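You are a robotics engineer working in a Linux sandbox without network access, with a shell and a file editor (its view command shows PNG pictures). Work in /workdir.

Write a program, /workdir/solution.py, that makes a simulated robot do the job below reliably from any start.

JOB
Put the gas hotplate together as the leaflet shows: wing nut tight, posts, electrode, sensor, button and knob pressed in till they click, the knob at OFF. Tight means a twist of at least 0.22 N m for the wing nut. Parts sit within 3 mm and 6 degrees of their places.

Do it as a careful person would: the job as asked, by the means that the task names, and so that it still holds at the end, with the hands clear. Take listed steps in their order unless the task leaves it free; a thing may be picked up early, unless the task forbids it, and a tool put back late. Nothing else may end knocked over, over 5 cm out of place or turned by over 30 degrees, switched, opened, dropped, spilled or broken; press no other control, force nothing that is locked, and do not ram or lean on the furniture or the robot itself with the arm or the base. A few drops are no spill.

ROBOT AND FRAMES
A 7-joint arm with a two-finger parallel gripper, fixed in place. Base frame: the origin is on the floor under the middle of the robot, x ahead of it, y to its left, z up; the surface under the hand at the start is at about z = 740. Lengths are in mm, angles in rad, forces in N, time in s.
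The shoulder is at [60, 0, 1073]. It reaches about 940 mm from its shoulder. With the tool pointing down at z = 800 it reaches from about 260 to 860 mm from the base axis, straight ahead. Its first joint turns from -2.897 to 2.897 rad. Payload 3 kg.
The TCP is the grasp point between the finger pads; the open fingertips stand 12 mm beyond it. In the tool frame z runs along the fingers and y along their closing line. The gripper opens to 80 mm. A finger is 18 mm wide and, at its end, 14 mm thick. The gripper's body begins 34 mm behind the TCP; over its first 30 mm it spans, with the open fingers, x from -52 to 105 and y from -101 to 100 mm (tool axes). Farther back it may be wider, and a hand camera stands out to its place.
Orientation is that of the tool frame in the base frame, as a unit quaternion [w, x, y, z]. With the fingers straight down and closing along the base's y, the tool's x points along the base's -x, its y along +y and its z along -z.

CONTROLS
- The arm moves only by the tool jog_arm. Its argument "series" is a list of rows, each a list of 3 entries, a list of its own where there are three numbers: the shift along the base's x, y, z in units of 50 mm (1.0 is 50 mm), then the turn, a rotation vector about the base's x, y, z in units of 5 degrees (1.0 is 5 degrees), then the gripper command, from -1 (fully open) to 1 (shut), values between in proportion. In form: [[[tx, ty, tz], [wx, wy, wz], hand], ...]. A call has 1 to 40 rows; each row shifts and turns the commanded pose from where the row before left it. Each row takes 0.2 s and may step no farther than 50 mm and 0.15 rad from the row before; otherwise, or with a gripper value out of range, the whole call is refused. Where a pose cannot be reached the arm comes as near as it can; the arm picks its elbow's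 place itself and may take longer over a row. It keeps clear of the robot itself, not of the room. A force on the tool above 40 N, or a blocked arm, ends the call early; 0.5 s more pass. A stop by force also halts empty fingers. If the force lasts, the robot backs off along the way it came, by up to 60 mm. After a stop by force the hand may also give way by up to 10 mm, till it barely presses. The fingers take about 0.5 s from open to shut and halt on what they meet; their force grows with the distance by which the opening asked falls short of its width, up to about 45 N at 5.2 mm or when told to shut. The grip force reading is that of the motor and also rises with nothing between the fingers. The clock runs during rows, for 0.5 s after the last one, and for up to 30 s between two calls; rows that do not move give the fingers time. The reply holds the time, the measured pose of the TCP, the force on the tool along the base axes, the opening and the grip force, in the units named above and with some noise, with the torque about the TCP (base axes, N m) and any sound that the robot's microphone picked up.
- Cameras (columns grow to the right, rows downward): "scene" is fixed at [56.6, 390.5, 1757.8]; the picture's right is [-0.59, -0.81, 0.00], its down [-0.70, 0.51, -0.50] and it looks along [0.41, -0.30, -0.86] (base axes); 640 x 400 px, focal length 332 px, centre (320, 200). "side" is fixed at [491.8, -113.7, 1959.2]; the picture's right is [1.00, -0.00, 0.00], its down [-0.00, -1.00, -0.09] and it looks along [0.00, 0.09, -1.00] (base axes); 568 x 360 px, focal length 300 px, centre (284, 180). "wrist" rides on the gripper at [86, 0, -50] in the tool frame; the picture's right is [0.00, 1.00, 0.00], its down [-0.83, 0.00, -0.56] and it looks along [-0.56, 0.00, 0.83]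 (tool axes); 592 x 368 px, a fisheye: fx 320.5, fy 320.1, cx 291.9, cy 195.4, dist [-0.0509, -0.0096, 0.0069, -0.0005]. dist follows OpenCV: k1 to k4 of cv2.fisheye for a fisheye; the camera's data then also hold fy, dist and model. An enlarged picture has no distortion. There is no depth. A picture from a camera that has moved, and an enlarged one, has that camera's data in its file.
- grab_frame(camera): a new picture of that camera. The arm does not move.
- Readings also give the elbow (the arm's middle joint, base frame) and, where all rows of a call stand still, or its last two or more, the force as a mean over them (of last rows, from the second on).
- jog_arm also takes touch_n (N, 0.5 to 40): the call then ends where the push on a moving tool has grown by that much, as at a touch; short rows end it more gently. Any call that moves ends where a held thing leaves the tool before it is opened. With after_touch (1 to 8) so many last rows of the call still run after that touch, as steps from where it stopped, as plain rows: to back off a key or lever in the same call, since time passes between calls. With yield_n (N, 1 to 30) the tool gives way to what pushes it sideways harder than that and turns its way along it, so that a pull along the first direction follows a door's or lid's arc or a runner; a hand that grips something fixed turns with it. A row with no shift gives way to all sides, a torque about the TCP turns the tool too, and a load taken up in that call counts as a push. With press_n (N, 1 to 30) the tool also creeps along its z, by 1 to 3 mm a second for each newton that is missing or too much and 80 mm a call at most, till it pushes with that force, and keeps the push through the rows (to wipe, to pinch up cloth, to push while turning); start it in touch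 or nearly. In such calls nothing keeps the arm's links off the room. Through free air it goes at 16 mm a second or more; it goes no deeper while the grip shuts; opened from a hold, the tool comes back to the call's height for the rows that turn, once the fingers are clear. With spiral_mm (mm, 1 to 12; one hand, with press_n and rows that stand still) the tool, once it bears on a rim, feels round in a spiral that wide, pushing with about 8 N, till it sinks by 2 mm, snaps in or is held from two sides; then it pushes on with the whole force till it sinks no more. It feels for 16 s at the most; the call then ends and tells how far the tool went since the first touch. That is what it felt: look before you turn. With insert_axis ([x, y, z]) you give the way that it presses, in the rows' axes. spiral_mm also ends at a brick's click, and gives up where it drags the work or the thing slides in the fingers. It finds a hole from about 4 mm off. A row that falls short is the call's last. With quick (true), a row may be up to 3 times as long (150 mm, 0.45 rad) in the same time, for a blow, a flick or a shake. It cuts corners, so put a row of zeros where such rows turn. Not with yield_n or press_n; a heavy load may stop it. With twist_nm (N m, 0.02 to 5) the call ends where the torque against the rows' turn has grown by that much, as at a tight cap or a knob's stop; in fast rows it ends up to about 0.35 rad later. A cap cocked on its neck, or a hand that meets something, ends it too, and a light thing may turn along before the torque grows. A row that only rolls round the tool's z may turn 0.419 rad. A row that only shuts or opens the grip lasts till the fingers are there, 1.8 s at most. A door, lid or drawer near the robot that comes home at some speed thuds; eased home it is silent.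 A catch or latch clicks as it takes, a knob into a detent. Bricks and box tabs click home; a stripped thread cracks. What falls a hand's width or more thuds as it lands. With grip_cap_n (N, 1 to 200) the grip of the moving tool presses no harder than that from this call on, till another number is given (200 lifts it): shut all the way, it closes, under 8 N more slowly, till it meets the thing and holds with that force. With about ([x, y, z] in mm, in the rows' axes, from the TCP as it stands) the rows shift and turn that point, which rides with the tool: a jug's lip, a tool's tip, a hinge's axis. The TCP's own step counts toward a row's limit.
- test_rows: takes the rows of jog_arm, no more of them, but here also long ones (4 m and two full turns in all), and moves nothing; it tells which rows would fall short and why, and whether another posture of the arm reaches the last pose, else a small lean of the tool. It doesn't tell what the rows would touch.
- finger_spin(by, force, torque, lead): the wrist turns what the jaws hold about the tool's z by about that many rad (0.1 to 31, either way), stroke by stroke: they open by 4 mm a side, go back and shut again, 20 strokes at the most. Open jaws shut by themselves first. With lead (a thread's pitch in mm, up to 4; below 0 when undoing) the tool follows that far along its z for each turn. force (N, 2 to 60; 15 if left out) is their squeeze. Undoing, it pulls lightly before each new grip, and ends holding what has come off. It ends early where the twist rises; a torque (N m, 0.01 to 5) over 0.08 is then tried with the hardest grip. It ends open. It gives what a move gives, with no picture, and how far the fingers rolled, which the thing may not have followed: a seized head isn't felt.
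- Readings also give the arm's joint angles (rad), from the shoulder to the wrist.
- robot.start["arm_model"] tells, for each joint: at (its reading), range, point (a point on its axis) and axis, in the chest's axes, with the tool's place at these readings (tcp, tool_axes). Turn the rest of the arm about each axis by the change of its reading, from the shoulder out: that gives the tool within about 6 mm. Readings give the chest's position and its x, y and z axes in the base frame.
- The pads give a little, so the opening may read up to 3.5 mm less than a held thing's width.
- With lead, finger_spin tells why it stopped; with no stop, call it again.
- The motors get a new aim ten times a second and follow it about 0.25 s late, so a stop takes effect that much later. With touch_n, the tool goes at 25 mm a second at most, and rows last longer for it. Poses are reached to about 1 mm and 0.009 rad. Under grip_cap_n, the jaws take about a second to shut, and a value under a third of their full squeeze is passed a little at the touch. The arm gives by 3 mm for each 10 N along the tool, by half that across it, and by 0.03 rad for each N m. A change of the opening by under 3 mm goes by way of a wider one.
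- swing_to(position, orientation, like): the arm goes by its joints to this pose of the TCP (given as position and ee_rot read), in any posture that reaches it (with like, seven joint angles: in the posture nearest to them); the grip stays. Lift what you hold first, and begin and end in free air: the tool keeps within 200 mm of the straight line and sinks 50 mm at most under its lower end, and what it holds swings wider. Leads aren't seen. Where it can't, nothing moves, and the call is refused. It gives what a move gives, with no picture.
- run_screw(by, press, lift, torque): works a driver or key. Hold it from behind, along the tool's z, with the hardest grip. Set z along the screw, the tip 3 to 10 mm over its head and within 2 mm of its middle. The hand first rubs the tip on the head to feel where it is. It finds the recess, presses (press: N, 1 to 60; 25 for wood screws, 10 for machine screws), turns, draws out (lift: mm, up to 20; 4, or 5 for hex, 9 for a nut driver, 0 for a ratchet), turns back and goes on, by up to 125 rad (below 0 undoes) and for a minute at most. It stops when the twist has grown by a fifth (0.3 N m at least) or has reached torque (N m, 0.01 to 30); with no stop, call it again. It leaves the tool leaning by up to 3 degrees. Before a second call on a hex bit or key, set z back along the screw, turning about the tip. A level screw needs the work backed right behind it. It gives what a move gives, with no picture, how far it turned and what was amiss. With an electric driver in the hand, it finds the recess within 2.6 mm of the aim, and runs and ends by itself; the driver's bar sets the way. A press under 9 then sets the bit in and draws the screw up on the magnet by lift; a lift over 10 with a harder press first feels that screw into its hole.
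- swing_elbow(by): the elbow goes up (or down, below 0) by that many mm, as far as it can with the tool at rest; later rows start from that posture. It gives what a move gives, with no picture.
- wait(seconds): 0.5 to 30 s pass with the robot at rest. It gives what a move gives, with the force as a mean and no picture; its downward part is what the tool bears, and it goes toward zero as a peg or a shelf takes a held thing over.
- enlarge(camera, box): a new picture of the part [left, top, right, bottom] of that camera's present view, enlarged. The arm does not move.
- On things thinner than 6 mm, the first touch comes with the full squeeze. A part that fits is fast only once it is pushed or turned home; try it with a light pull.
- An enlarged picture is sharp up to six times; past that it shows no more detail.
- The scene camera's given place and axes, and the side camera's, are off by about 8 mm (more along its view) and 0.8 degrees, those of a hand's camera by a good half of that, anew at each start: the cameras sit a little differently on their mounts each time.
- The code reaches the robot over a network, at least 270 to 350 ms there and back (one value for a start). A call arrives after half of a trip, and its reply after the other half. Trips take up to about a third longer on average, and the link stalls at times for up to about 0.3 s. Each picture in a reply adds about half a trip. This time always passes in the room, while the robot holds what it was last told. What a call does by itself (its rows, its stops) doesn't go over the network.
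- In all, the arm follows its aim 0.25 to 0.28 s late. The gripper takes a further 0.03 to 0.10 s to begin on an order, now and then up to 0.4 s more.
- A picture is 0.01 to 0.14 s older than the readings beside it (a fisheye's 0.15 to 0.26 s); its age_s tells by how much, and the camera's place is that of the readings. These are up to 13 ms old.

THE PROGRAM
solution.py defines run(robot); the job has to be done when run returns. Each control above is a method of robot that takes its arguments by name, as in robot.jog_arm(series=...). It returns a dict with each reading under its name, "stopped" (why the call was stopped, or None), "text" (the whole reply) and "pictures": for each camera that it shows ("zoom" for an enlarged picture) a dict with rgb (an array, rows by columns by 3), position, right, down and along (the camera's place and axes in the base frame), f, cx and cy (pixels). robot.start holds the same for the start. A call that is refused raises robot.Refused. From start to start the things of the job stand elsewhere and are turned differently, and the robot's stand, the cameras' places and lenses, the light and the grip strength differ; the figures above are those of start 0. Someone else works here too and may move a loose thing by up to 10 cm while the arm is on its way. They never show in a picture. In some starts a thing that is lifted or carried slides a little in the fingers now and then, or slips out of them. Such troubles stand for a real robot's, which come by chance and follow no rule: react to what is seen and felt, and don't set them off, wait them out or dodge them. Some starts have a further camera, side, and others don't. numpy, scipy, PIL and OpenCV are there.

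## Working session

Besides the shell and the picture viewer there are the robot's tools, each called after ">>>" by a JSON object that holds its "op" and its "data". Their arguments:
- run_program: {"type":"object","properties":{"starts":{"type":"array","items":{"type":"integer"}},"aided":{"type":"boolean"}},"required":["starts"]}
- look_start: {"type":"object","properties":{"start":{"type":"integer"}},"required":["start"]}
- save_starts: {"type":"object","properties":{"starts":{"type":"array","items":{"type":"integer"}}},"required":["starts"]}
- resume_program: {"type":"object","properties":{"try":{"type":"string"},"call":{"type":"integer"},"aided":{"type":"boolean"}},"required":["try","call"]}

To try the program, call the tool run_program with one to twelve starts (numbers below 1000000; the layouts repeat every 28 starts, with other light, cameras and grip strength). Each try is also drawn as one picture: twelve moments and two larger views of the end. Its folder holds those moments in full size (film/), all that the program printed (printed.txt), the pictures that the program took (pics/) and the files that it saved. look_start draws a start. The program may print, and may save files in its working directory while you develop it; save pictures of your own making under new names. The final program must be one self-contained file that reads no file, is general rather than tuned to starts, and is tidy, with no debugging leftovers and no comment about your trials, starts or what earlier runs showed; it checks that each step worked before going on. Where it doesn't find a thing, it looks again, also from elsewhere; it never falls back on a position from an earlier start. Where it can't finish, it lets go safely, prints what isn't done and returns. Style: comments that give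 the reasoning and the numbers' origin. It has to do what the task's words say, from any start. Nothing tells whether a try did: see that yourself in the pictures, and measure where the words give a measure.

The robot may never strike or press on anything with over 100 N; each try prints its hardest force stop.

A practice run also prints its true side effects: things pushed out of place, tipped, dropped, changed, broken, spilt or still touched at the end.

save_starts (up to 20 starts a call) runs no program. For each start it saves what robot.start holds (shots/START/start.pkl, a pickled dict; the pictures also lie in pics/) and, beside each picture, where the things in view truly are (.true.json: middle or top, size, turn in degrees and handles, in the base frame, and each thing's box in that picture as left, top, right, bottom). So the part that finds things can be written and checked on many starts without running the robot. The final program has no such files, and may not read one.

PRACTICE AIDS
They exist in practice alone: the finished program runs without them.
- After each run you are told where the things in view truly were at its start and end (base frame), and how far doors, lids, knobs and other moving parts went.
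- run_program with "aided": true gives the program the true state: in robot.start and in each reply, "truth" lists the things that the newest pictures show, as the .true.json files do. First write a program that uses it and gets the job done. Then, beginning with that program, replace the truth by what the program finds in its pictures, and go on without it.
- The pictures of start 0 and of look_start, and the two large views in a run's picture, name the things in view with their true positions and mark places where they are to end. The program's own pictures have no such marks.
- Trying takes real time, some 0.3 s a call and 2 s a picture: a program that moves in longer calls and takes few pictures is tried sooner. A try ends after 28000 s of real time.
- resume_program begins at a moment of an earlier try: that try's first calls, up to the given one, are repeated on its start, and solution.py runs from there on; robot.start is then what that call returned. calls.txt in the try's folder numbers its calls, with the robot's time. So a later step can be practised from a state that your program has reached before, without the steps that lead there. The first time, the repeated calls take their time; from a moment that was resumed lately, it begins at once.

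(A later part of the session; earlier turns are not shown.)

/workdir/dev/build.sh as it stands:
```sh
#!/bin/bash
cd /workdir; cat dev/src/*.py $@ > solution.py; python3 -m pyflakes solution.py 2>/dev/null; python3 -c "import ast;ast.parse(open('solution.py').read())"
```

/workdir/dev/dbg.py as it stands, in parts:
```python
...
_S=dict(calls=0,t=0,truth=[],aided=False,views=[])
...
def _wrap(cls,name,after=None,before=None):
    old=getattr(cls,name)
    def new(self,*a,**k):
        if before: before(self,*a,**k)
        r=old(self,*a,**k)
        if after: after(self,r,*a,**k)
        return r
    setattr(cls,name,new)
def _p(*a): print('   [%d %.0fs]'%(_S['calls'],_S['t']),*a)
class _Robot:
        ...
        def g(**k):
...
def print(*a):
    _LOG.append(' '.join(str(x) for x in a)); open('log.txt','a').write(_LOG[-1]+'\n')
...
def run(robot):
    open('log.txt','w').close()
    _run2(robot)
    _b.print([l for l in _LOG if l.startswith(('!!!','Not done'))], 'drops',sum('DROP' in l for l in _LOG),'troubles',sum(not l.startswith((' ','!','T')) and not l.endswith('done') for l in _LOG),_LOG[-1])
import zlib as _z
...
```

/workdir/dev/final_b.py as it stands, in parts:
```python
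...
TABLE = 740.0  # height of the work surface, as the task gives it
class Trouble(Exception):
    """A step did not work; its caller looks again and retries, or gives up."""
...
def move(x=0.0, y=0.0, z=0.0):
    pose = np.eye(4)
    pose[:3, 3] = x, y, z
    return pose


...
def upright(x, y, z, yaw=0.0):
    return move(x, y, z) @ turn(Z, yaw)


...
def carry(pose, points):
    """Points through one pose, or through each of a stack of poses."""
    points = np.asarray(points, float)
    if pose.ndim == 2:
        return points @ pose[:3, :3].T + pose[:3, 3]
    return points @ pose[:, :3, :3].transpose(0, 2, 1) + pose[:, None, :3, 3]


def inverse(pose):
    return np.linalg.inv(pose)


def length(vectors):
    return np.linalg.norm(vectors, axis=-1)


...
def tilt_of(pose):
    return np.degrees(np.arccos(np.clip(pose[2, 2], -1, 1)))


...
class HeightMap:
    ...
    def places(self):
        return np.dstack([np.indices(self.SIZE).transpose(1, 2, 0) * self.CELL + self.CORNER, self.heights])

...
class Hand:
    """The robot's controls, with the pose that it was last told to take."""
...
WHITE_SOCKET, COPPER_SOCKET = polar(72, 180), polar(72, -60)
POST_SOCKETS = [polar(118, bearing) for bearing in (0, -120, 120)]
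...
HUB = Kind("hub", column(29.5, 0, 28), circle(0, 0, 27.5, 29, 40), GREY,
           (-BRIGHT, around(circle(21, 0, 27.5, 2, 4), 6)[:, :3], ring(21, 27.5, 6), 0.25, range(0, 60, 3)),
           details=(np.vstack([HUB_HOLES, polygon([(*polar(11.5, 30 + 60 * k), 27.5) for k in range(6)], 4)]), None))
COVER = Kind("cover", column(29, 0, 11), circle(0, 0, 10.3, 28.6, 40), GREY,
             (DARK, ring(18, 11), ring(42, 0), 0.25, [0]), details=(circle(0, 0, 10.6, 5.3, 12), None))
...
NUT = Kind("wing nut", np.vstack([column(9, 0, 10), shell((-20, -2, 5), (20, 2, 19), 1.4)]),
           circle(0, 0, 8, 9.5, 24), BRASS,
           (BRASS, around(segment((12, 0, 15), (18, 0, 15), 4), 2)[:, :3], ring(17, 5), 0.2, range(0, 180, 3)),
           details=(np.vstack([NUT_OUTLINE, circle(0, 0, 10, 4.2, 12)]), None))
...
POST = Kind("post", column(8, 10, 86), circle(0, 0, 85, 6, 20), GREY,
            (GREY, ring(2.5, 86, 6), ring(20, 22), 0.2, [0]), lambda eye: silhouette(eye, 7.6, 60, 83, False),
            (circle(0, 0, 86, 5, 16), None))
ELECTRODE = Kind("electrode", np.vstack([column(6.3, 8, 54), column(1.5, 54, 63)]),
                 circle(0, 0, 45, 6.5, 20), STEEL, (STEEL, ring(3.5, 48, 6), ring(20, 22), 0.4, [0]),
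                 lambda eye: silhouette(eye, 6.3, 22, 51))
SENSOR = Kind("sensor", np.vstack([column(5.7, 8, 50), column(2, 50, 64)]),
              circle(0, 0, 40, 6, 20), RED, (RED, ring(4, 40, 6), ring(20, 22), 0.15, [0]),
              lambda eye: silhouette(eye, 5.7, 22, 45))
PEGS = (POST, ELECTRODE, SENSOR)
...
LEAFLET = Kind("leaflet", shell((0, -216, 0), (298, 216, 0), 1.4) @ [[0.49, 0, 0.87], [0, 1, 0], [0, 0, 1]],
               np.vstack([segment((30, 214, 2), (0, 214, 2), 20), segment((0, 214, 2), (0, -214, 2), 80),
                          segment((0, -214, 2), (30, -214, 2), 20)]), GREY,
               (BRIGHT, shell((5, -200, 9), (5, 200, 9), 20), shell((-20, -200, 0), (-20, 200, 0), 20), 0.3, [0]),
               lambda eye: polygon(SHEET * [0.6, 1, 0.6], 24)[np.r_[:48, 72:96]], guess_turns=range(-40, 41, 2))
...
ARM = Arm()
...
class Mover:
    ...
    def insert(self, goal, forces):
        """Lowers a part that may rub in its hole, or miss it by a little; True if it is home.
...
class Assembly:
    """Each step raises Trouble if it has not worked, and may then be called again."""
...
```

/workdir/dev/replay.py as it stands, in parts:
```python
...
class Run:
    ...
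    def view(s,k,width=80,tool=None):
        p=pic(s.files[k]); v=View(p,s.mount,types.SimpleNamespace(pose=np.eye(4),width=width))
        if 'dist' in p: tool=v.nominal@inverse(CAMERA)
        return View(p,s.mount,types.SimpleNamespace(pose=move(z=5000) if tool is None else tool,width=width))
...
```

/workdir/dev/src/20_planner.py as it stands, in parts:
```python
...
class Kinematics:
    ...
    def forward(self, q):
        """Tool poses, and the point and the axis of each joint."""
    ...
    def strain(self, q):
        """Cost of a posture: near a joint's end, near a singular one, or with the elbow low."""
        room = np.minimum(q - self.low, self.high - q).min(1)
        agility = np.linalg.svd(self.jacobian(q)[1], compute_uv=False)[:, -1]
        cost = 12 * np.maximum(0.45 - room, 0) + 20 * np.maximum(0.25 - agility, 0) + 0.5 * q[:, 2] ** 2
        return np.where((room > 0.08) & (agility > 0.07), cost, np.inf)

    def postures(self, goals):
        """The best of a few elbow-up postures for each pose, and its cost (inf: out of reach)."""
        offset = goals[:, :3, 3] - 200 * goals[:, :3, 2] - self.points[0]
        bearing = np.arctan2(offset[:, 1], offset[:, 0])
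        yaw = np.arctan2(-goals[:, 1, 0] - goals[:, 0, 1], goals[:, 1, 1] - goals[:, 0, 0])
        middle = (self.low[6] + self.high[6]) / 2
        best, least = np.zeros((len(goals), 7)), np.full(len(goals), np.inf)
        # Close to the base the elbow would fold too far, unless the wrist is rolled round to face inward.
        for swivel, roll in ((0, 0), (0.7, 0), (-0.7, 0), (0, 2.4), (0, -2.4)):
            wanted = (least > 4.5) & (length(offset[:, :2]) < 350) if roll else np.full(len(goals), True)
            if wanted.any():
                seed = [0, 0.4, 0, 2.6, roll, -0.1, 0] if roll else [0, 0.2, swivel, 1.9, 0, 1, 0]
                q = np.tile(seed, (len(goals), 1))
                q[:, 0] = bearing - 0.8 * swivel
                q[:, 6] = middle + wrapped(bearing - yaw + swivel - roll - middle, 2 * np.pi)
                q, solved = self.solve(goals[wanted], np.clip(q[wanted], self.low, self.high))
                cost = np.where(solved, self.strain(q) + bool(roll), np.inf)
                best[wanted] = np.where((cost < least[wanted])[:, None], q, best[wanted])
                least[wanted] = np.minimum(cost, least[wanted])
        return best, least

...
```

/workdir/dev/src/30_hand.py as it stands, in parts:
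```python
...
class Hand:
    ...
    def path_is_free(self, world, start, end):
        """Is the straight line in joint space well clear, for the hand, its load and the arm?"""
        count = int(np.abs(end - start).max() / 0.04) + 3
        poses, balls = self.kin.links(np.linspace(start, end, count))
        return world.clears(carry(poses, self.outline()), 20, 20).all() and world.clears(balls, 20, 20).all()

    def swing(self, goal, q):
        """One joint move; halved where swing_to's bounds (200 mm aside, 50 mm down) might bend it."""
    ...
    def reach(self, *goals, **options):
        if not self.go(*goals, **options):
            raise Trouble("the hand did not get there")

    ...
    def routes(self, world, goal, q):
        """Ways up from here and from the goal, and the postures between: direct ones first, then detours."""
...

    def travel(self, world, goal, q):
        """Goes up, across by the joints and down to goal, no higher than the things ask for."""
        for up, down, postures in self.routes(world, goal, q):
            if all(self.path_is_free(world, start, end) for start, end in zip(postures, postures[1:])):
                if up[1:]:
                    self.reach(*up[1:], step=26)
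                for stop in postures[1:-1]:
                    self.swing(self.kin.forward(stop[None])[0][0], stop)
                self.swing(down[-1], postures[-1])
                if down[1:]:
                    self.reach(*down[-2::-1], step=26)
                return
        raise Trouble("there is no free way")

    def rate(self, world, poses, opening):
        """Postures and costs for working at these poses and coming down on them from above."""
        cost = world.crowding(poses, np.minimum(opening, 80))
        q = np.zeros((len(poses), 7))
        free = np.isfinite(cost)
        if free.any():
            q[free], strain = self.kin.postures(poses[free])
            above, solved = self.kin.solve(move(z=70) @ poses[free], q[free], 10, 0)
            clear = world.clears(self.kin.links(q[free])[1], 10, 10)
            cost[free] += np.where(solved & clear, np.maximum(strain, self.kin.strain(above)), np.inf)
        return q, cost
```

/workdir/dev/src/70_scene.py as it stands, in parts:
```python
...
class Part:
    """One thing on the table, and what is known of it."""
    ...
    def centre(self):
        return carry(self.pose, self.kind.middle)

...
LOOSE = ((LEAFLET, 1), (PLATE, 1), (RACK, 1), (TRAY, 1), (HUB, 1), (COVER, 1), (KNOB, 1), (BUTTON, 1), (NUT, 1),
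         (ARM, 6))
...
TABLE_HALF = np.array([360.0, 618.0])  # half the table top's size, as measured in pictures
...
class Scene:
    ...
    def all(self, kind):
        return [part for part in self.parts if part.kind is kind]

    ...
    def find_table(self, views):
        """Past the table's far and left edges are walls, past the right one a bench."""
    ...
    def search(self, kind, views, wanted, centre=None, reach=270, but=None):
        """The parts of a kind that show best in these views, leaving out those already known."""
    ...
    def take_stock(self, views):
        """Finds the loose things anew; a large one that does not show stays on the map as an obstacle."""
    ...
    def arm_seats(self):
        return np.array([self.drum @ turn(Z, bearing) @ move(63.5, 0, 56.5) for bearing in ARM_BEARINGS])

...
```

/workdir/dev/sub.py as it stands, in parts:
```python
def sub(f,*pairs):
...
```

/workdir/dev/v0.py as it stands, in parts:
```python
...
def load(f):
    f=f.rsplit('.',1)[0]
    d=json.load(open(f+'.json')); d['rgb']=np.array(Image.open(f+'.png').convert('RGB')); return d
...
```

View /tmp/a.png

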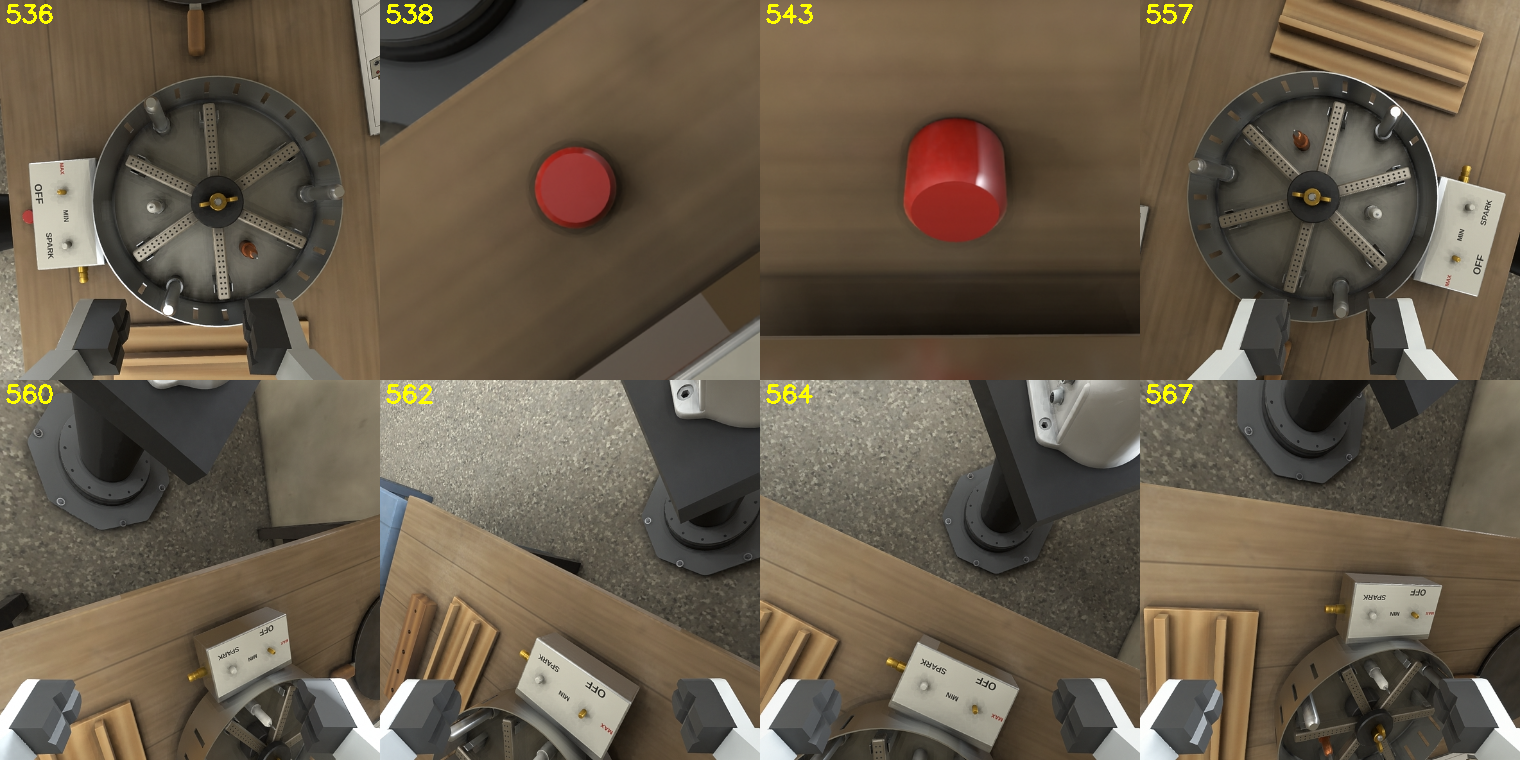

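```bash
cd /workdir; cat dev/only.py; cat > /tmp/h5.py <<'E'
exec(open('/workdir/dev/replay.py').read())
R=Run('runs/050_start3930'); st=pickle.load(open('shots/3930/start.pkl','rb'))
J=Assembly(types.SimpleNamespace(start=st)); S=J.scene; S.drum=R.drum; ks=sorted(R.files)
hi=[R.view(k) for k in ks[:3]]; S.find_table(hi[1:]); S.parts=S.search(LEAFLET,hi[1:],1,reach=600)
S.take_stock([R.view(k) for k in ks[8:18]])
seats={ARM:list(S.arm_seats()),HUB:[S.drum@upright(0,0,22,30)],COVER:[S.drum@move(z=62.5)],NUT:[S.drum@move(z=73.5)],ELECTRODE:[S.drum@move(*WHITE_SOCKET,19.8)],SENSOR:[S.drum@move(*COPPER_SOCKET,19.8)],POST:[S.drum@move(*s,14) for s in POST_SOCKETS]}
for p in S.parts:
    if p.kind in seats: p.pose=seats[p.kind].pop(); p.fitted=True
print([(p.kind.name,p.centre) for p in S.parts if not p.fitted])
state=dict(drum=S.drum.tolist(),table=S.table.tolist(),mount=R.mount.tolist(),parts=[(p.kind.name,p.pose.round(4).tolist(),p.fitted) for p in S.parts])
open('dev/state3930.py','w').write('\n_STATE=%r\n'%state+'''
def _restore(J):
    S=J.scene; K={k.name:k for k in (*dict(LOOSE),*PEGS)}
    S.drum,S.table,J.eye.mount=(np.array(_STATE[k]) for k in ('drum','table','mount'))
    x,y,_=np.moveaxis(carry(inverse(S.table),S.room.places()),-1,0)
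    S.room.heights[y<-TABLE_HALF[1]-170]=TABLE+150
    S.room.heights[(x>TABLE_HALF[0]+10)|(y>TABLE_HALF[1]+10)]=TABLE+2000
    for k,p,f in _STATE['parts']:
        S.parts.append(Part(K[k],np.array(p))); S.parts[-1].fitted=f; S.homes[K[k]]=np.array(p)
    J.hand.clicks=5
''')
E
python3 /tmp/h5.py
cat > dev/res.py <<'E'

_ls=leaflet_steps
def leaflet_steps(job):
    _restore(job); _S.update({'job':job,'per step':24}); return [s for s in _ls(job) if s[0]=='button']
_note=Hand.note
def _n(s,r):
    _p('at',np.array(r['position']),'q',np.round(np.array(r['joint angles'])*100).astype(int),'w',r['width'],'F',r['wrist_force'],r['stopped'],[l for l in r['text'].split('\n') if 'reach' in l or 'short' in l])
    return _note(s,r)
Hand.note=_n
_wrap(Hand,'go',None,lambda s,*g,**k:_p('go',len(g),g[-1][:3,3],'tilt %.0f'%(180-tilt_of(g[-1])),k))
_wrap(Hand,'swing',None,lambda s,g,q:_p('swing',g[:3,3],np.round(q*100).astype(int)))
E
dev/build.sh dev/dbg.py dev/state3930.py dev/res.py
```

```text
def leaflet_steps(job):
    def near():
        for a in job.scene.all(ARM): a.put_off=1
        job.fit_arms(1)
    return [("survey",job.look_round),("hub",job.fit_hub),("arm",near)]
_wrap(Hand,'go',lambda s,r,*g,**k:abs(s.q[4])>1.5 and _p('go',r,'err',*difference(g[-1],s.pose),'q',(s.q*10)))
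_wrap(Hand,'swing',lambda s,r,g,q:abs(q[4])>1.5 and _p('swing err',*difference(g,s.pose),'dq',(s.q-q)*10))
[('leaflet', array([ 789.2, -377.3,  742. ])), ('plate', array([ 732.1, -144.8,  750. ])), ('rack', array([ 194.2, -667.3,  757. ])), ('tray', array([ 266.5, -570.6,  747. ])), ('knob', array([583.7,  59.1, 758. ])), ('button', array([ 266.7, -252.2,  750. ]))]
```

>>> {"op": "resume_program", "data": {"try": "050_start3930", "call": 536}}

```text
start 3930: the program ran to its end; ended at 1322 s after 25 calls; force stops 0; side effects: none; picture: runs/052_start3930/film.png
truly, at the start (base frame, mm): gas hotplate drum middle [415.0, -401.0, 784.0], turned -135.0 degrees; burner hub middle [439.0, -124.0, 754.0], turned -90.0 degrees; burner arm middle [140.0, -466.0, 747.0], turned 27.0 degrees; burner arm middle [274.0, -450.0, 751.0], turned -43.0 degrees; burner arm middle [180.0, -736.0, 747.0], turned -53.0 degrees; burner arm middle [201.0, -540.0, 762.0], turned -107.0 degrees; burner arm middle [347.0, -732.0, 751.0], turned -4.0 degrees; burner arm middle [396.0, -647.0, 754.0], turned -44.0 degrees; burner cover middle [656.0, 21.0, 745.0], turned -142.0 degrees; crepe plate middle [732.0, -145.0, 752.0], turned -138.0 degrees; wing nut middle [555.0, -35.0, 749.0], turned 78.0 degrees; plate post middle [194.0, -668.0, 788.0], turned -135.0 degrees; plate post middle [226.0, -700.0, 788.0], turned -135.0 degrees; plate post middle [258.0, -732.0, 788.0], turned -135.0 degrees; spark electrode middle [163.0, -636.0, 776.0], turned -135.0 degrees; flame sensor middle [131.0, -605.0, 776.0], turned -135.0 degrees
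truly, at the end (base frame, mm): gas hotplate drum middle [415.0, -398.0, 784.0], turned -132.0 degrees; burner hub middle [443.0, -424.0, 776.0], turned -133.0 degrees; burner arm middle [486.0, -378.0, 792.0], turned 48.0 degrees; burner arm middle [425.0, -364.0, 791.0], turned 107.0 degrees; burner arm middle [127.0, -774.0, 751.0], turned -49.0 degrees; burner arm middle [462.0, -484.0, 792.0], turned -73.0 degrees; burner arm middle [401.0, -471.0, 792.0], turned -132.0 degrees; burner arm middle [505.0, -438.0, 792.0], turned -13.0 degrees; burner cover middle [443.0, -424.0, 808.0], turned 175.0 degrees; crepe plate middle [732.0, -145.0, 752.0], turned -138.0 degrees; wing nut middle [443.0, -424.0, 825.0], turned 172.0 degrees; plate post middle [481.0, -534.0, 770.0], turned 108.0 degrees; plate post middle [367.0, -450.0, 775.0], turned 79.0 degrees; plate post middle [472.0, -314.0, 814.0], turned 90.0 degrees; spark electrode middle [390.0, -376.0, 797.0], turned 148.0 degrees; flame sensor middle [446.0, -489.0, 799.0], turned -114.0 degrees
437, in new\n    r=old(self,*a,**k)\n  File "solution.py", line 1576, in check_drum\n    view = self.eye.picture(centre, 175)\n  File "solution.py", line 2437, in new\n    r=old(self,*a,**k)\n  File "solution.py", line 670, in picture\n    lens = robot.start["pictures"]["wrist"]\n           ~~~~~~~~~~~~~~~~~~~~~~~^^^^^^^^^\nKeyError: \'wrist\'\n', '!!! Traceback (most recent call last):\n  File "solution.py", line 2405, in achieve\n    job.scene.check_drum()\n    ~~~~~~~~~~~~~~~~~~~~^^\n  File "solution.py", line 2437, in new\n    r=old(self,*a,**k)\n  File "solution.py", line 1576, in check_drum\n    view = self.eye.picture(centre, 175)\n  File "solution.py", line 2437, in new\n    r=old(self,*a,**k)\n  File "solution.py",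 line 670, in picture\n    lens = robot.start["pictures"]["wrist"]\n           ~~~~~~~~~~~~~~~~~~~~~~~^^^^^^^^^\nKeyError: \'wrist\'\n', '!!! Traceback (most recent call last):\n  File "solution.py", line 2405, in achieve\n    job.scene.check_drum()\n    ~~~~~~~~~~~~~~~~~~~~^^\n  File "solution.py", line 2437, in new\n    r=old(self,*a,**k)\n  File "solution.py", line 1576, in check_drum\n    view = self.eye.picture(centre, 175)\n  File "solution.py", line 2437, in new\n    r=old(self,*a,**k)\n  File "solution.py", line 670, in picture\n    lens = robot.start["pictures"]["wrist"]\n           ~~~~~~~~~~~~~~~~~~~~~~~^^^^^^^^^\nKeyError: \'wrist\'\n', '!!! Traceback (most recent call last):\n  File "solution.py", line 2405, in achieve\n    job.scene.check_drum()\n    ~~~~~~~~~~~~~~~~~~~~^^\n  File "solution.py", line 2437, in new\n    r=old(self,*a,**k)\n  File "solution.py", line 1576, in check_drum\n    view = self.eye.picture(centre, 175)\n  File "solution.py", line 2437, in new\n    r=old(self,*a,**k)\n  File "solution.py", line 670, in picture\n    lens = robot.start["pictures"]["wrist"]\n           ~~~~~~~~~~~~~~~~~~~~~~~^^^^^^^^^\nKeyError: \'wrist\'\n', '!!! Traceback (most recent call last):\n  File "solution.py", line 2405, in achieve\n    job.scene.check_drum()\n    ~~~~~~~~~~~~~~~~~~~~^^\n  File "solution.py", line 2437, in new\n    r=old(self,*a,**k)\n  File "solution.py", line 1576, in check_drum\n    view = self.eye.picture(centre, 175)\n  File "solution.py", line 2437, in new\n    r=old(self,*a,**k)\n  File "solution.py", line 670, in picture\n    lens = robot.start["pictures"]["wrist"]\n           ~~~~~~~~~~~~~~~~~~~~~~~^^^^^^^^^\nKeyError: \'wrist\'\n', '!!! OVER BUDGET'] drops 0 troubles 8    [25 1320s] end cpu 2 mem 184
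```

```bash
cd /workdir; sed -i "s/    _restore(job); _S.update/    job.hand.robot.start['pictures']['wrist']=job.hand.robot.grab_frame(camera='wrist')['pictures']['wrist']\n    _restore(job); _S.update/" dev/res.py; sed -i "s/_b.print(\[l for l in _LOG if l.startswith(('!!!','Not done'))\]/_b.print([l[-200:] for l in _LOG if l.startswith(('!!!','Not done'))][:2]/" dev/dbg.py; dev/build.sh dev/dbg.py dev/state3930.py dev/res.py
```

```text
(no output)
```

>>> {"op": "resume_program", "data": {"try": "050_start3930", "call": 536}}

```text
start 3930: the program ran to its end; ended at 1344 s after 26 calls; force stops 0; side effects: none; picture: runs/053_start3930/film.png
truly, at the start (base frame, mm): gas hotplate drum middle [415.0, -401.0, 784.0], turned -135.0 degrees; burner hub middle [439.0, -124.0, 754.0], turned -90.0 degrees; burner arm middle [140.0, -466.0, 747.0], turned 27.0 degrees; burner arm middle [274.0, -450.0, 751.0], turned -43.0 degrees; burner arm middle [180.0, -736.0, 747.0], turned -53.0 degrees; burner arm middle [201.0, -540.0, 762.0], turned -107.0 degrees; burner arm middle [347.0, -732.0, 751.0], turned -4.0 degrees; burner arm middle [396.0, -647.0, 754.0], turned -44.0 degrees; burner cover middle [656.0, 21.0, 745.0], turned -142.0 degrees; crepe plate middle [732.0, -145.0, 752.0], turned -138.0 degrees; wing nut middle [555.0, -35.0, 749.0], turned 78.0 degrees; plate post middle [194.0, -668.0, 788.0], turned -135.0 degrees; plate post middle [226.0, -700.0, 788.0], turned -135.0 degrees; plate post middle [258.0, -732.0, 788.0], turned -135.0 degrees; spark electrode middle [163.0, -636.0, 776.0], turned -135.0 degrees; flame sensor middle [131.0, -605.0, 776.0], turned -135.0 degrees
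truly, at the end (base frame, mm): gas hotplate drum middle [415.0, -398.0, 784.0], turned -132.0 degrees; burner hub middle [443.0, -424.0, 776.0], turned -133.0 degrees; burner arm middle [486.0, -378.0, 792.0], turned 48.0 degrees; burner arm middle [425.0, -364.0, 791.0], turned 107.0 degrees; burner arm middle [127.0, -774.0, 751.0], turned -49.0 degrees; burner arm middle [462.0, -484.0, 792.0], turned -73.0 degrees; burner arm middle [401.0, -471.0, 792.0], turned -132.0 degrees; burner arm middle [505.0, -438.0, 792.0], turned -13.0 degrees; burner cover middle [443.0, -424.0, 808.0], turned 175.0 degrees; crepe plate middle [732.0, -145.0, 752.0], turned -138.0 degrees; wing nut middle [443.0, -424.0, 825.0], turned 172.0 degrees; plate post middle [481.0, -534.0, 770.0], turned 108.0 degrees; plate post middle [368.0, -451.0, 775.0], turned 62.0 degrees; plate post middle [472.0, -314.0, 814.0], turned 90.0 degrees; spark electrode middle [390.0, -376.0, 797.0], turned 148.0 degrees; flame sensor middle [446.0, -489.0, 799.0], turned -114.0 degrees
['!!! OVER BUDGET'] drops 0 troubles 0    [26 1344s] end cpu 2 mem 184
```

```bash
cd /workdir; cp dev/final_b.py solution.py; d=$(ls -d runs/* | tail -1); sed -E 's/ +/ /g' $d/log.txt | cut -c1-300
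```

```text
 [0 0s] at [ 390.5 -437.1 1000.3] q [-108 16 -2 208 65 114 100] w 41.5 F [0.1, -1.0, 0.1] None []
 [1 0s] swing [ 273.9 -276. 846.9] [-95 8 0 262 12 84 -2]
 [2 1284s] at [ 274.2 -276.4 847.3] q [-97 7 3 262 12 84 -2] w 41.5 F [-0.3, -0.2, 0.7] None []
 [3 1284s] located button [-248. 0. 10.] 
 [3 1284s] grasp button cost 8.7 tilt 10 open 44 
 [3 1284s] go 1 [ 273.9 -276. 846.9] tilt 23 {'settle': 1}
 [4 1286s] at [ 274.1 -276.5 847.3] q [-97 8 3 262 12 84 -2] w 44.7 F [-1.0, 0.7, -0.4] None []
 [4 1286s] go 1 [ 273.9 -276. 871.9] tilt 23 {'step': 26}
 [5 1287s] at [ 273.6 -275.9 871.4] q [-97 0 2 262 12 91 -1] w 44.7 F [-0.3, 0.1, -0.7] None []
 [5 1287s] swing [ 266.5 -251.5 863.4] [-200 26 130 260 240 -39 -241]
 [6 1291s] at [ 266.4 -250.8 862.9] q [-203 27 134 261 236 -39 -235] w 44.7 F [0.9, 0.2, -0.6] None []
 [6 1291s] go 2 [ 266.5 -251.5 813.4] tilt 10 {'step': 26}
 [7 1293s] at [ 266.7 -250.1 813.4] q [-144 25 81 270 199 -22 -190] w 44.7 F [0.2, -0.7, 0.8] None []
 [8 1293s] go 1 [ 266.5 -251.5 758.4] tilt 10 {'step': 6, 'touch_n': 5}
 [9 1296s] at [ 266.6 -252.3 758.5] q [ -53 38 -12 260 227 2 -213] w 44.7 F [0.4, -0.4, -0.9] None []
 [9 1296s] go 1 [ 266.5 -251.5 758.4] tilt 10 {'settle': 1, 'grip_cap_n': 200}
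 [10 1298s] at [ 266.5 -252.3 758.6] q [ -53 38 -12 260 227 2 -213] w 18.1 F [0.6, 0.4, 0.5] None []
 [10 1298s] held w 18.1
 [10 1298s] go 1 [ 266.5 -251.5 783.4] tilt 10 {'step': 5}
 [11 1299s] at [ 266.6 -252.2 783. ] q [ -68 29 4 266 211 -4 -196] w 18.1 F [0.0, -0.7, 1.5] None []
 [11 1299s] go 3 [ 266.5 -251.5 858.4] tilt 5 {'step': 26}
 [12 1304s] at [ 265.3 -250.7 858.6] q [ 108 87 -162 289 141 86 -100] w 18.1 F [-0.1, 0.8, 0.0] None []
 [12 1304s] swing [ 280.9 -290.5 1040. ] [-183 -80 85 264 62 118 171]
 [12 1304s] swing [ 349.7 -126.9 855.3] [-37 3 -39 276 101 102 35]
 [12 1304s] swing [ 251.8 -138.6 765.1] [ 36 45 -100 283 121 94 -33]
 [13 1306s] at [ 251.9 -138.8 764.9] q [ 32 43 -98 283 119 91 -32] w 18.1 F [-0.1, 0.5, 0.3] None []
 [13 1306s] swing [ 349.7 -126.9 855.3] [-37 3 -39 276 101 102 35]
 [14 1308s] at [ 349.6 -126.9 855.5] q [-39 3 -37 276 101 102 35] w 18.1 F [-0.1, -0.1, -0.3] None []
 [14 1308s] swing [ 280.9 -290.5 1040. ] [-183 -80 85 264 62 118 171]
 [15 1312s] at [ 280.9 -290.4 1040.2] q [-192 -88 92 263 71 124 164] w 18.1 F [-0.7, -0.1, -0.6] None []
 [15 1312s] swing [ 295.2 -328.9 1137.8] [ -89 -37 -6 225 0 143 -304]
 [16 1319s] at [ 295. -328.8 1138.2] q [ -86 -37 -9 226 -1 143 -302] w 18.1 F [-0.2, 0.3, 0.3] None []
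 [16 1319s] go 7 [ 295.2 -328.9 862.8] tilt 10 {'step': 26}
 [17 1322s] at [ 294.9 -329.4 863. ] q [ -80 6 -16 260 4 66 -308] w 18.1 F [0.6, -0.1, -0.2] None []
 [17 1322s] go 1 [ 295.2 -328.9 837.8] tilt 10 {'step': 5, 'touch_n': 3}
 [18 1324s] at [ 294.7 -329.4 838.8] q [ -80 13 -15 259 7 59 -310] w 18.1 F [0.4, -0.4, 0.1] None []
 [18 1324s] go 1 [ 295.2 -328.9 815.2] tilt 10 {'step': 1.5, 'touch_n': 5}
 [19 1326s] at [ 294.8 -329.7 826.7] q [ -80 17 -14 259 8 56 -311] w 18.1 F [-0.5, 0.6, -1.6] stopped in row 10: the force on the tool changed by as much as was asked; the commanded pose now lies on the row's line, as far along as the tool got []
 [19 1326s] lower 5.0 N gap 7.9 [-0.5 0.6 -1.6] w 18.1
 [19 1326s] go 1 [ 294.8 -329.7 826.7] tilt 10 {'settle': 6, 'press_n': 5, 'spiral_mm': 5, 'insert_axis': [0, 0, -1]}
 [20 1334s] jog_arm STOPPED stopped in row 7: it sank and bears again, or is held from two sides; the commanded pose is now the measured one
 [20 1334s] jog_arm ['position: [292.2, -333.8, 819.6]', 'wrist_force: [-0.1, 0.3, 0.8]', 'mean force: [-0.13, -0.13, 4.48]', 'wrist_torque: [0.02, 0.0, -0.01]', 'width: 18.1', 'gripper_force: 42.3', 'the tool went since the first touch: [-2.7, -4.0, -7.0]', 'stopped in row 7: it sank and bears agai
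 [20 1334s] at [ 292.2 -333.8 819.6] q [ -81 19 -15 258 9 55 -312] w 18.1 F [-0.1, 0.3, 0.8] stopped in row 7: it sank and bears again, or is held from two sides; the commanded pose is now the measured one []
 [20 1334s] spiral gap 0.8
 [20 1334s] go 1 [ 292.2 -333.8 814.2] tilt 10 {'step': 1.5, 'touch_n': 8}
 [21 1335s] at [ 292.4 -334.3 819.6] q [ -81 20 -15 258 9 55 -312] w 18.1 F [-0.4, 0.6, 1.0] stopped in row 3: the force on the tool changed by as much as was asked; the commanded pose now lies on the row's line, as far along as the tool got []
 [21 1335s] lower 8.0 N gap 0.8 [-0.4 0.6 1. ] w 18.1
 [21 1335s] go 1 [ 292.2 -333.8 813.5] tilt 10 {'step': 1.5, 'touch_n': 10}
 [22 1337s] heard: snap
 [22 1337s] at [ 292.4 -334.1 818.6] q [ -81 20 -14 258 9 54 -312] w 18.1 F [-0.7, 1.7, -1.3] stopped in row 5: the force on the tool changed by as much as was asked; the commanded pose now lies on the row's line, as far along as the tool got []
 [22 1337s] lower 10.0 N gap -0.2 [-0.7 1.7 -1.3] w 18.1
 [22 1337s] go 1 [ 292.4 -334.1 818.6] tilt 10 {'settle': 1}
 [23 1338s] at [ 292.6 -334.3 819.1] q [ -81 20 -14 258 9 55 -313] w 43.5 F [-0.2, -0.4, 0.0] None []
 [23 1338s] go 1 [ 292.4 -334.1 873.6] tilt 10 {'step': 12}
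 [24 1340s] at [ 292.2 -333.7 874.4] q [ -80 4 -16 258 3 70 -309] w 43.5 F [-0.1, 0.9, -0.3] None []
 [24 1340s] swing [ 416.2 -367.4 1000.5] [ -69 -13 -12 253 -101 39 -167]
 [25 1344s] at [ 416. -367.7 1000.5] q [ -77 -13 -4 254 -100 39 -168] w 43.5 F [1.1, 0.1, 0.1] None []
!!! OVER BUDGET
 [26 1344s] end cpu 2 mem 184
```

```bash
cd /workdir; cp -r dev/src dev/src_b; cat > /tmp/p.py <<'E'
import sys; sys.path.insert(0,'/workdir/dev')
from sub import sub
sub('20_planner.py',('''        # Close to the base the elbow would fold too far, unless the wrist is rolled round to face inward.
''','''        # Close to the base the elbow would fold too far, unless the wrist is rolled round to face inward.
        # That is a last resort: the wrist is then near a singularity, and straight moves swing the elbow about.
'''),('wanted = (least > 4.5) & (length','wanted = np.isinf(least) & (length'),('self.strain(q) + bool(roll)','self.strain(q) + 15 * bool(roll)'))
sub('30_hand.py',(('    def travel(self','    def rate(self'),'''    def set_out(self, world, goal, q):
        """Goes up to the start of a free route; returns its way down and its further postures.

        On the way up the arm picks its elbow's place itself; if that spoils the route, another is sought.
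        """
        for _ in range(4):
            for up, down, postures in self.routes(world, goal, q):
                if all(self.path_is_free(world, start, end) for start, end in zip(postures, postures[1:])):
                    break
            else:
                break
            if up[1:]:
                self.reach(*up[1:], step=26)
            if np.abs(self.q - postures[0]).max() < 0.3 or self.path_is_free(world, self.q, postures[1]):
                return down, postures[1:]
        raise Trouble("there is no free way")

    def travel(self, world, goal, q):
        """Goes up, across by the joints and down to goal, no higher than the things ask for."""
        down, postures = self.set_out(world, goal, q)
        for stop in postures[:-1]:
            self.swing(self.kin.forward(stop[None])[0][0], stop)
        self.swing(down[-1], postures[-1])
        if down[1:]:
            self.reach(*down[-2::-1], step=26)

'''))
E
python3 /tmp/p.py
cat > dev/mkscenes.py <<'E'
exec(open('/workdir/dev/replay.py').read())
import os
for d in sys.argv[1:]:
    n=int(d.split('start')[1])
    try:
        R=Run(d); st=pickle.load(open('shots/3930/start.pkl','rb'))
        J=Assembly(types.SimpleNamespace(start=st)); S=J.scene; S.drum=R.drum; ks=sorted(R.files)
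        hi=[R.view(k) for k in ks[:3]]; S.find_table(hi[1:]); S.parts=S.search(LEAFLET,hi[1:],1,reach=600)
        S.take_stock([v for v in (R.view(k) for k in ks[6:18]) if 'dist' in v.lens])
        pickle.dump(dict(drum=S.drum,table=S.table,room=S.room.heights,parts=[(p.kind.name,p.pose,p.flat) for p in S.parts]),open('/tmp/sc_%d.pkl'%n,'wb'))
        print(n,n%28,[(p.kind.name[-6:],int(length(p.centre[:2]))) for p in S.parts if length(p.centre[:2])<440],flush=True)
    except Exception as e: print(n,e)
E
python3 - <<'E'
import pickle,glob,numpy as np
print({f.split('/')[1]:(np.round(s['chest position']).tolist(),np.round(s['arm_model']['point'][1]).tolist()) for f in glob.glob('shots/*/start.pkl') for s in [pickle.load(open(f,'rb'))]})
E
export OMP_NUM_THREADS=1 OPENBLAS_NUM_THREADS=1
(timeout 280 python3 dev/mkscenes.py runs/050_start* runs/047_start* > /tmp/o1 2>&1 &) ; timeout 280 python3 dev/mkscenes.py runs/048_start* runs/049_start* > /tmp/o2 2>&1; sleep 8; cat /tmp/o1 /tmp/o2
```

```text
{'3': ([0.0, 0.0, 1073.0], [60.0, 0.0, 0.0]), '23': ([0.0, -0.0, 1073.0], [60.0, 0.0, 0.0]), '8': ([-0.0, 0.0, 1073.0], [60.0, 0.0, 0.0]), '3930': ([0.0, 0.0, 1073.0], [60.0, 0.0, 0.0]), '5': ([0.0, 0.0, 1073.0], [60.0, 0.0, 0.0]), '17': ([0.0, -0.0, 1073.0], [60.0, 0.0, 0.0]), '9': ([-0.0, 0.0, 1073.0], [60.0, 0.0, 0.0]), '2': ([0.0, 0.0, 1073.0], [60.0, 0.0, 0.0]), '11': ([-0.0, 0.0, 1073.0], [60.0, 0.0, 0.0]), '13': ([-0.0, -0.0, 1073.0], [60.0, 0.0, 0.0]), '6': ([0.0, 0.0, 1073.0], [60.0, 0.0, 0.0]), '14': ([-0.0, 0.0, 1073.0], [60.0, 0.0, 0.0]), '7': ([-0.0, -0.0, 1073.0], [60.0, 0.0, 0.0]), '0': ([-0.0, 0.0, 1073.0], [60.0, 0.0, 0.0]), '22': ([-0.0, -0.0, 1073.0], [60.0, 0.0, 0.0]), '10': ([0.0, 0.0, 1073.0], [60.0, 0.0, 0.0]), '12': ([0.0, 0.0, 1073.0], [60.0, 0.0, 0.0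]), '4': ([-0.0, 0.0, 1073.0], [60.0, 0.0, 0.0]), '1': ([0.0, 0.0, 1073.0], [60.0, 0.0, 0.0])}
2800 0 [('hub', 395), ('er arm', 385)]
3083 3 [('hub', 438)]
3365 5 [('button', 431)]
3648 8 [('button', 399)]
3930 10 [('button', 367)]
4212 12 [('button', 435)]
4493 13 [('hub', 433), ('button', 367)]
4776 16 [('hub', 431), ('button', 394)]
24 24 [('button', 362)]
25 25 [('hub', 414), ('button', 419)]
26 26 [('hub', 369), ('button', 332), ('ng nut', 421)]
27 27 []
42 14 [('hub', 425), ('button', 432), ('ng nut', 436), ('er arm', 399)]
47 19 [('button', 420)]
50 22 [('button', 387), ('ng nut', 414), ('er arm', 369), ('er arm', 314)]
51 23 [('hub', 360), ('button', 370), ('ng nut', 430), ('er arm', 436)]
1126 6 []
1407 7 [('button', 438)]
1689 9 []
1971 11 [('button', 401)]
281 1 [('button', 427)]
43 15 [('hub', 437), ('button', 375)]
562 2 [('button', 418), ('er arm', 419)]
844 4 [('ng nut', 398)]
```

```bash
cd /workdir; ls dev dev/src; diff -r dev/src dev/src_b; cat dev/build.sh; cat dev/offscene.py; cmp solution.py dev/final_b.py && echo same; wc solution.py
```

```text
dev:
base0.py
base1.py
build.sh
d1.py
dbg.py
drops.py
dropx.py
e1.py
e2.py
e3.py
e4.py
e5.py
e6.py
e7.py
e8.py
ehead.py
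ends.py
f.sh
fault.py
final_a.py
final_b.py
g.sh
h2.py
head.py
hunt.py
hunts.py
inhand.py
knob.py
last.sh
late.py
mkscenes.py
mont.py
off.py
offscene.py
only.py
pics.sh
replay.py
res.py
sc2.pkl
src
src_033
src_042
src_046
src_b
state3930.py
sub.py
surv.py
unused.py
v0.py
x1.py
xhead.py

dev/src:
10_geometry.py
20_planner.py
30_hand.py
40_vision.py
50_drum.py
60_parts.py
65_fallen.py
70_scene.py
80_moves.py
85_steps.py
90_run.py
diff -r dev/src/20_planner.py dev/src_b/20_planner.py
74d73
<         # That is a last resort: the wrist is then near a singularity, and straight moves swing the elbow about.
76c75
<             wanted = np.isinf(least) & (length(offset[:, :2]) < 350) if roll else np.full(len(goals), True)
---
>             wanted = (least > 4.5) & (length(offset[:, :2]) < 350) if roll else np.full(len(goals), True)
83c82
<                 cost = np.where(solved, self.strain(q) + 15 * bool(roll), np.inf)
---
>                 cost = np.where(solved, self.strain(q) + bool(roll), np.inf)
diff -r dev/src/30_hand.py dev/src_b/30_hand.py
142,158d141
<     def set_out(self, world, goal, q):
<         """Goes up to the start of a free route; returns its way down and its further postures.
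< 
<         On the way up the arm picks its elbow's place itself; if that spoils the route, another is sought.
<         """
<         for _ in range(4):
<             for up, down, postures in self.routes(world, goal, q):
<                 if all(self.path_is_free(world, start, end) for start, end in zip(postures, postures[1:])):
<                     break
<             else:
<                 break
<             if up[1:]:
<                 self.reach(*up[1:], step=26)
<             if np.abs(self.q - postures[0]).max() < 0.3 or self.path_is_free(world, self.q, postures[1]):
<                 return down, postures[1:]
<         raise Trouble("there is no free way")
< 
161,166c144,154
<         down, postures = self.set_out(world, goal, q)
<         for stop in postures[:-1]:
<             self.swing(self.kin.forward(stop[None])[0][0], stop)
<         self.swing(down[-1], postures[-1])
<         if down[1:]:
<             self.reach(*down[-2::-1], step=26)
---
>         for up, down, postures in self.routes(world, goal, q):
>             if all(self.path_is_free(world, start, end) for start, end in zip(postures, postures[1:])):
>                 if up[1:]:
>                     self.reach(*up[1:], step=26)
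>                 for stop in postures[1:-1]:
>                     self.swing(self.kin.forward(stop[None])[0][0], stop)
>                 self.swing(down[-1], postures[-1])
>                 if down[1:]:
>                     self.reach(*down[-2::-1], step=26)
>                 return
>         raise Trouble("there is no free way")
#!/bin/bash
cd /workdir; cat dev/src/*.py $@ > solution.py; python3 -m pyflakes solution.py 2>/dev/null; python3 -c "import ast;ast.parse(open('solution.py').read())"
exec(open('/workdir/dev/off.py').read())
SC=pickle.load(open('/workdir/dev/sc2.pkl','rb')); K={k.name:k for k,_ in LOOSE+tuple((p,1) for p in PEGS)}
def job(n):
    st=pickle.load(open(f'/workdir/shots/{n}/start.pkl','rb')); J=Assembly(types.SimpleNamespace(start=st)); S=J.scene; d=SC[n]
    S.drum,S.table=d['drum'],d['table']; S.room.heights=d['room']; S.parts=[]
    for k,p,f in d['parts']:
        S.parts.append(Part(K[k],p)); S.parts[-1].flat=f
    return J
same
  2424  16796 132223 solution.py
```

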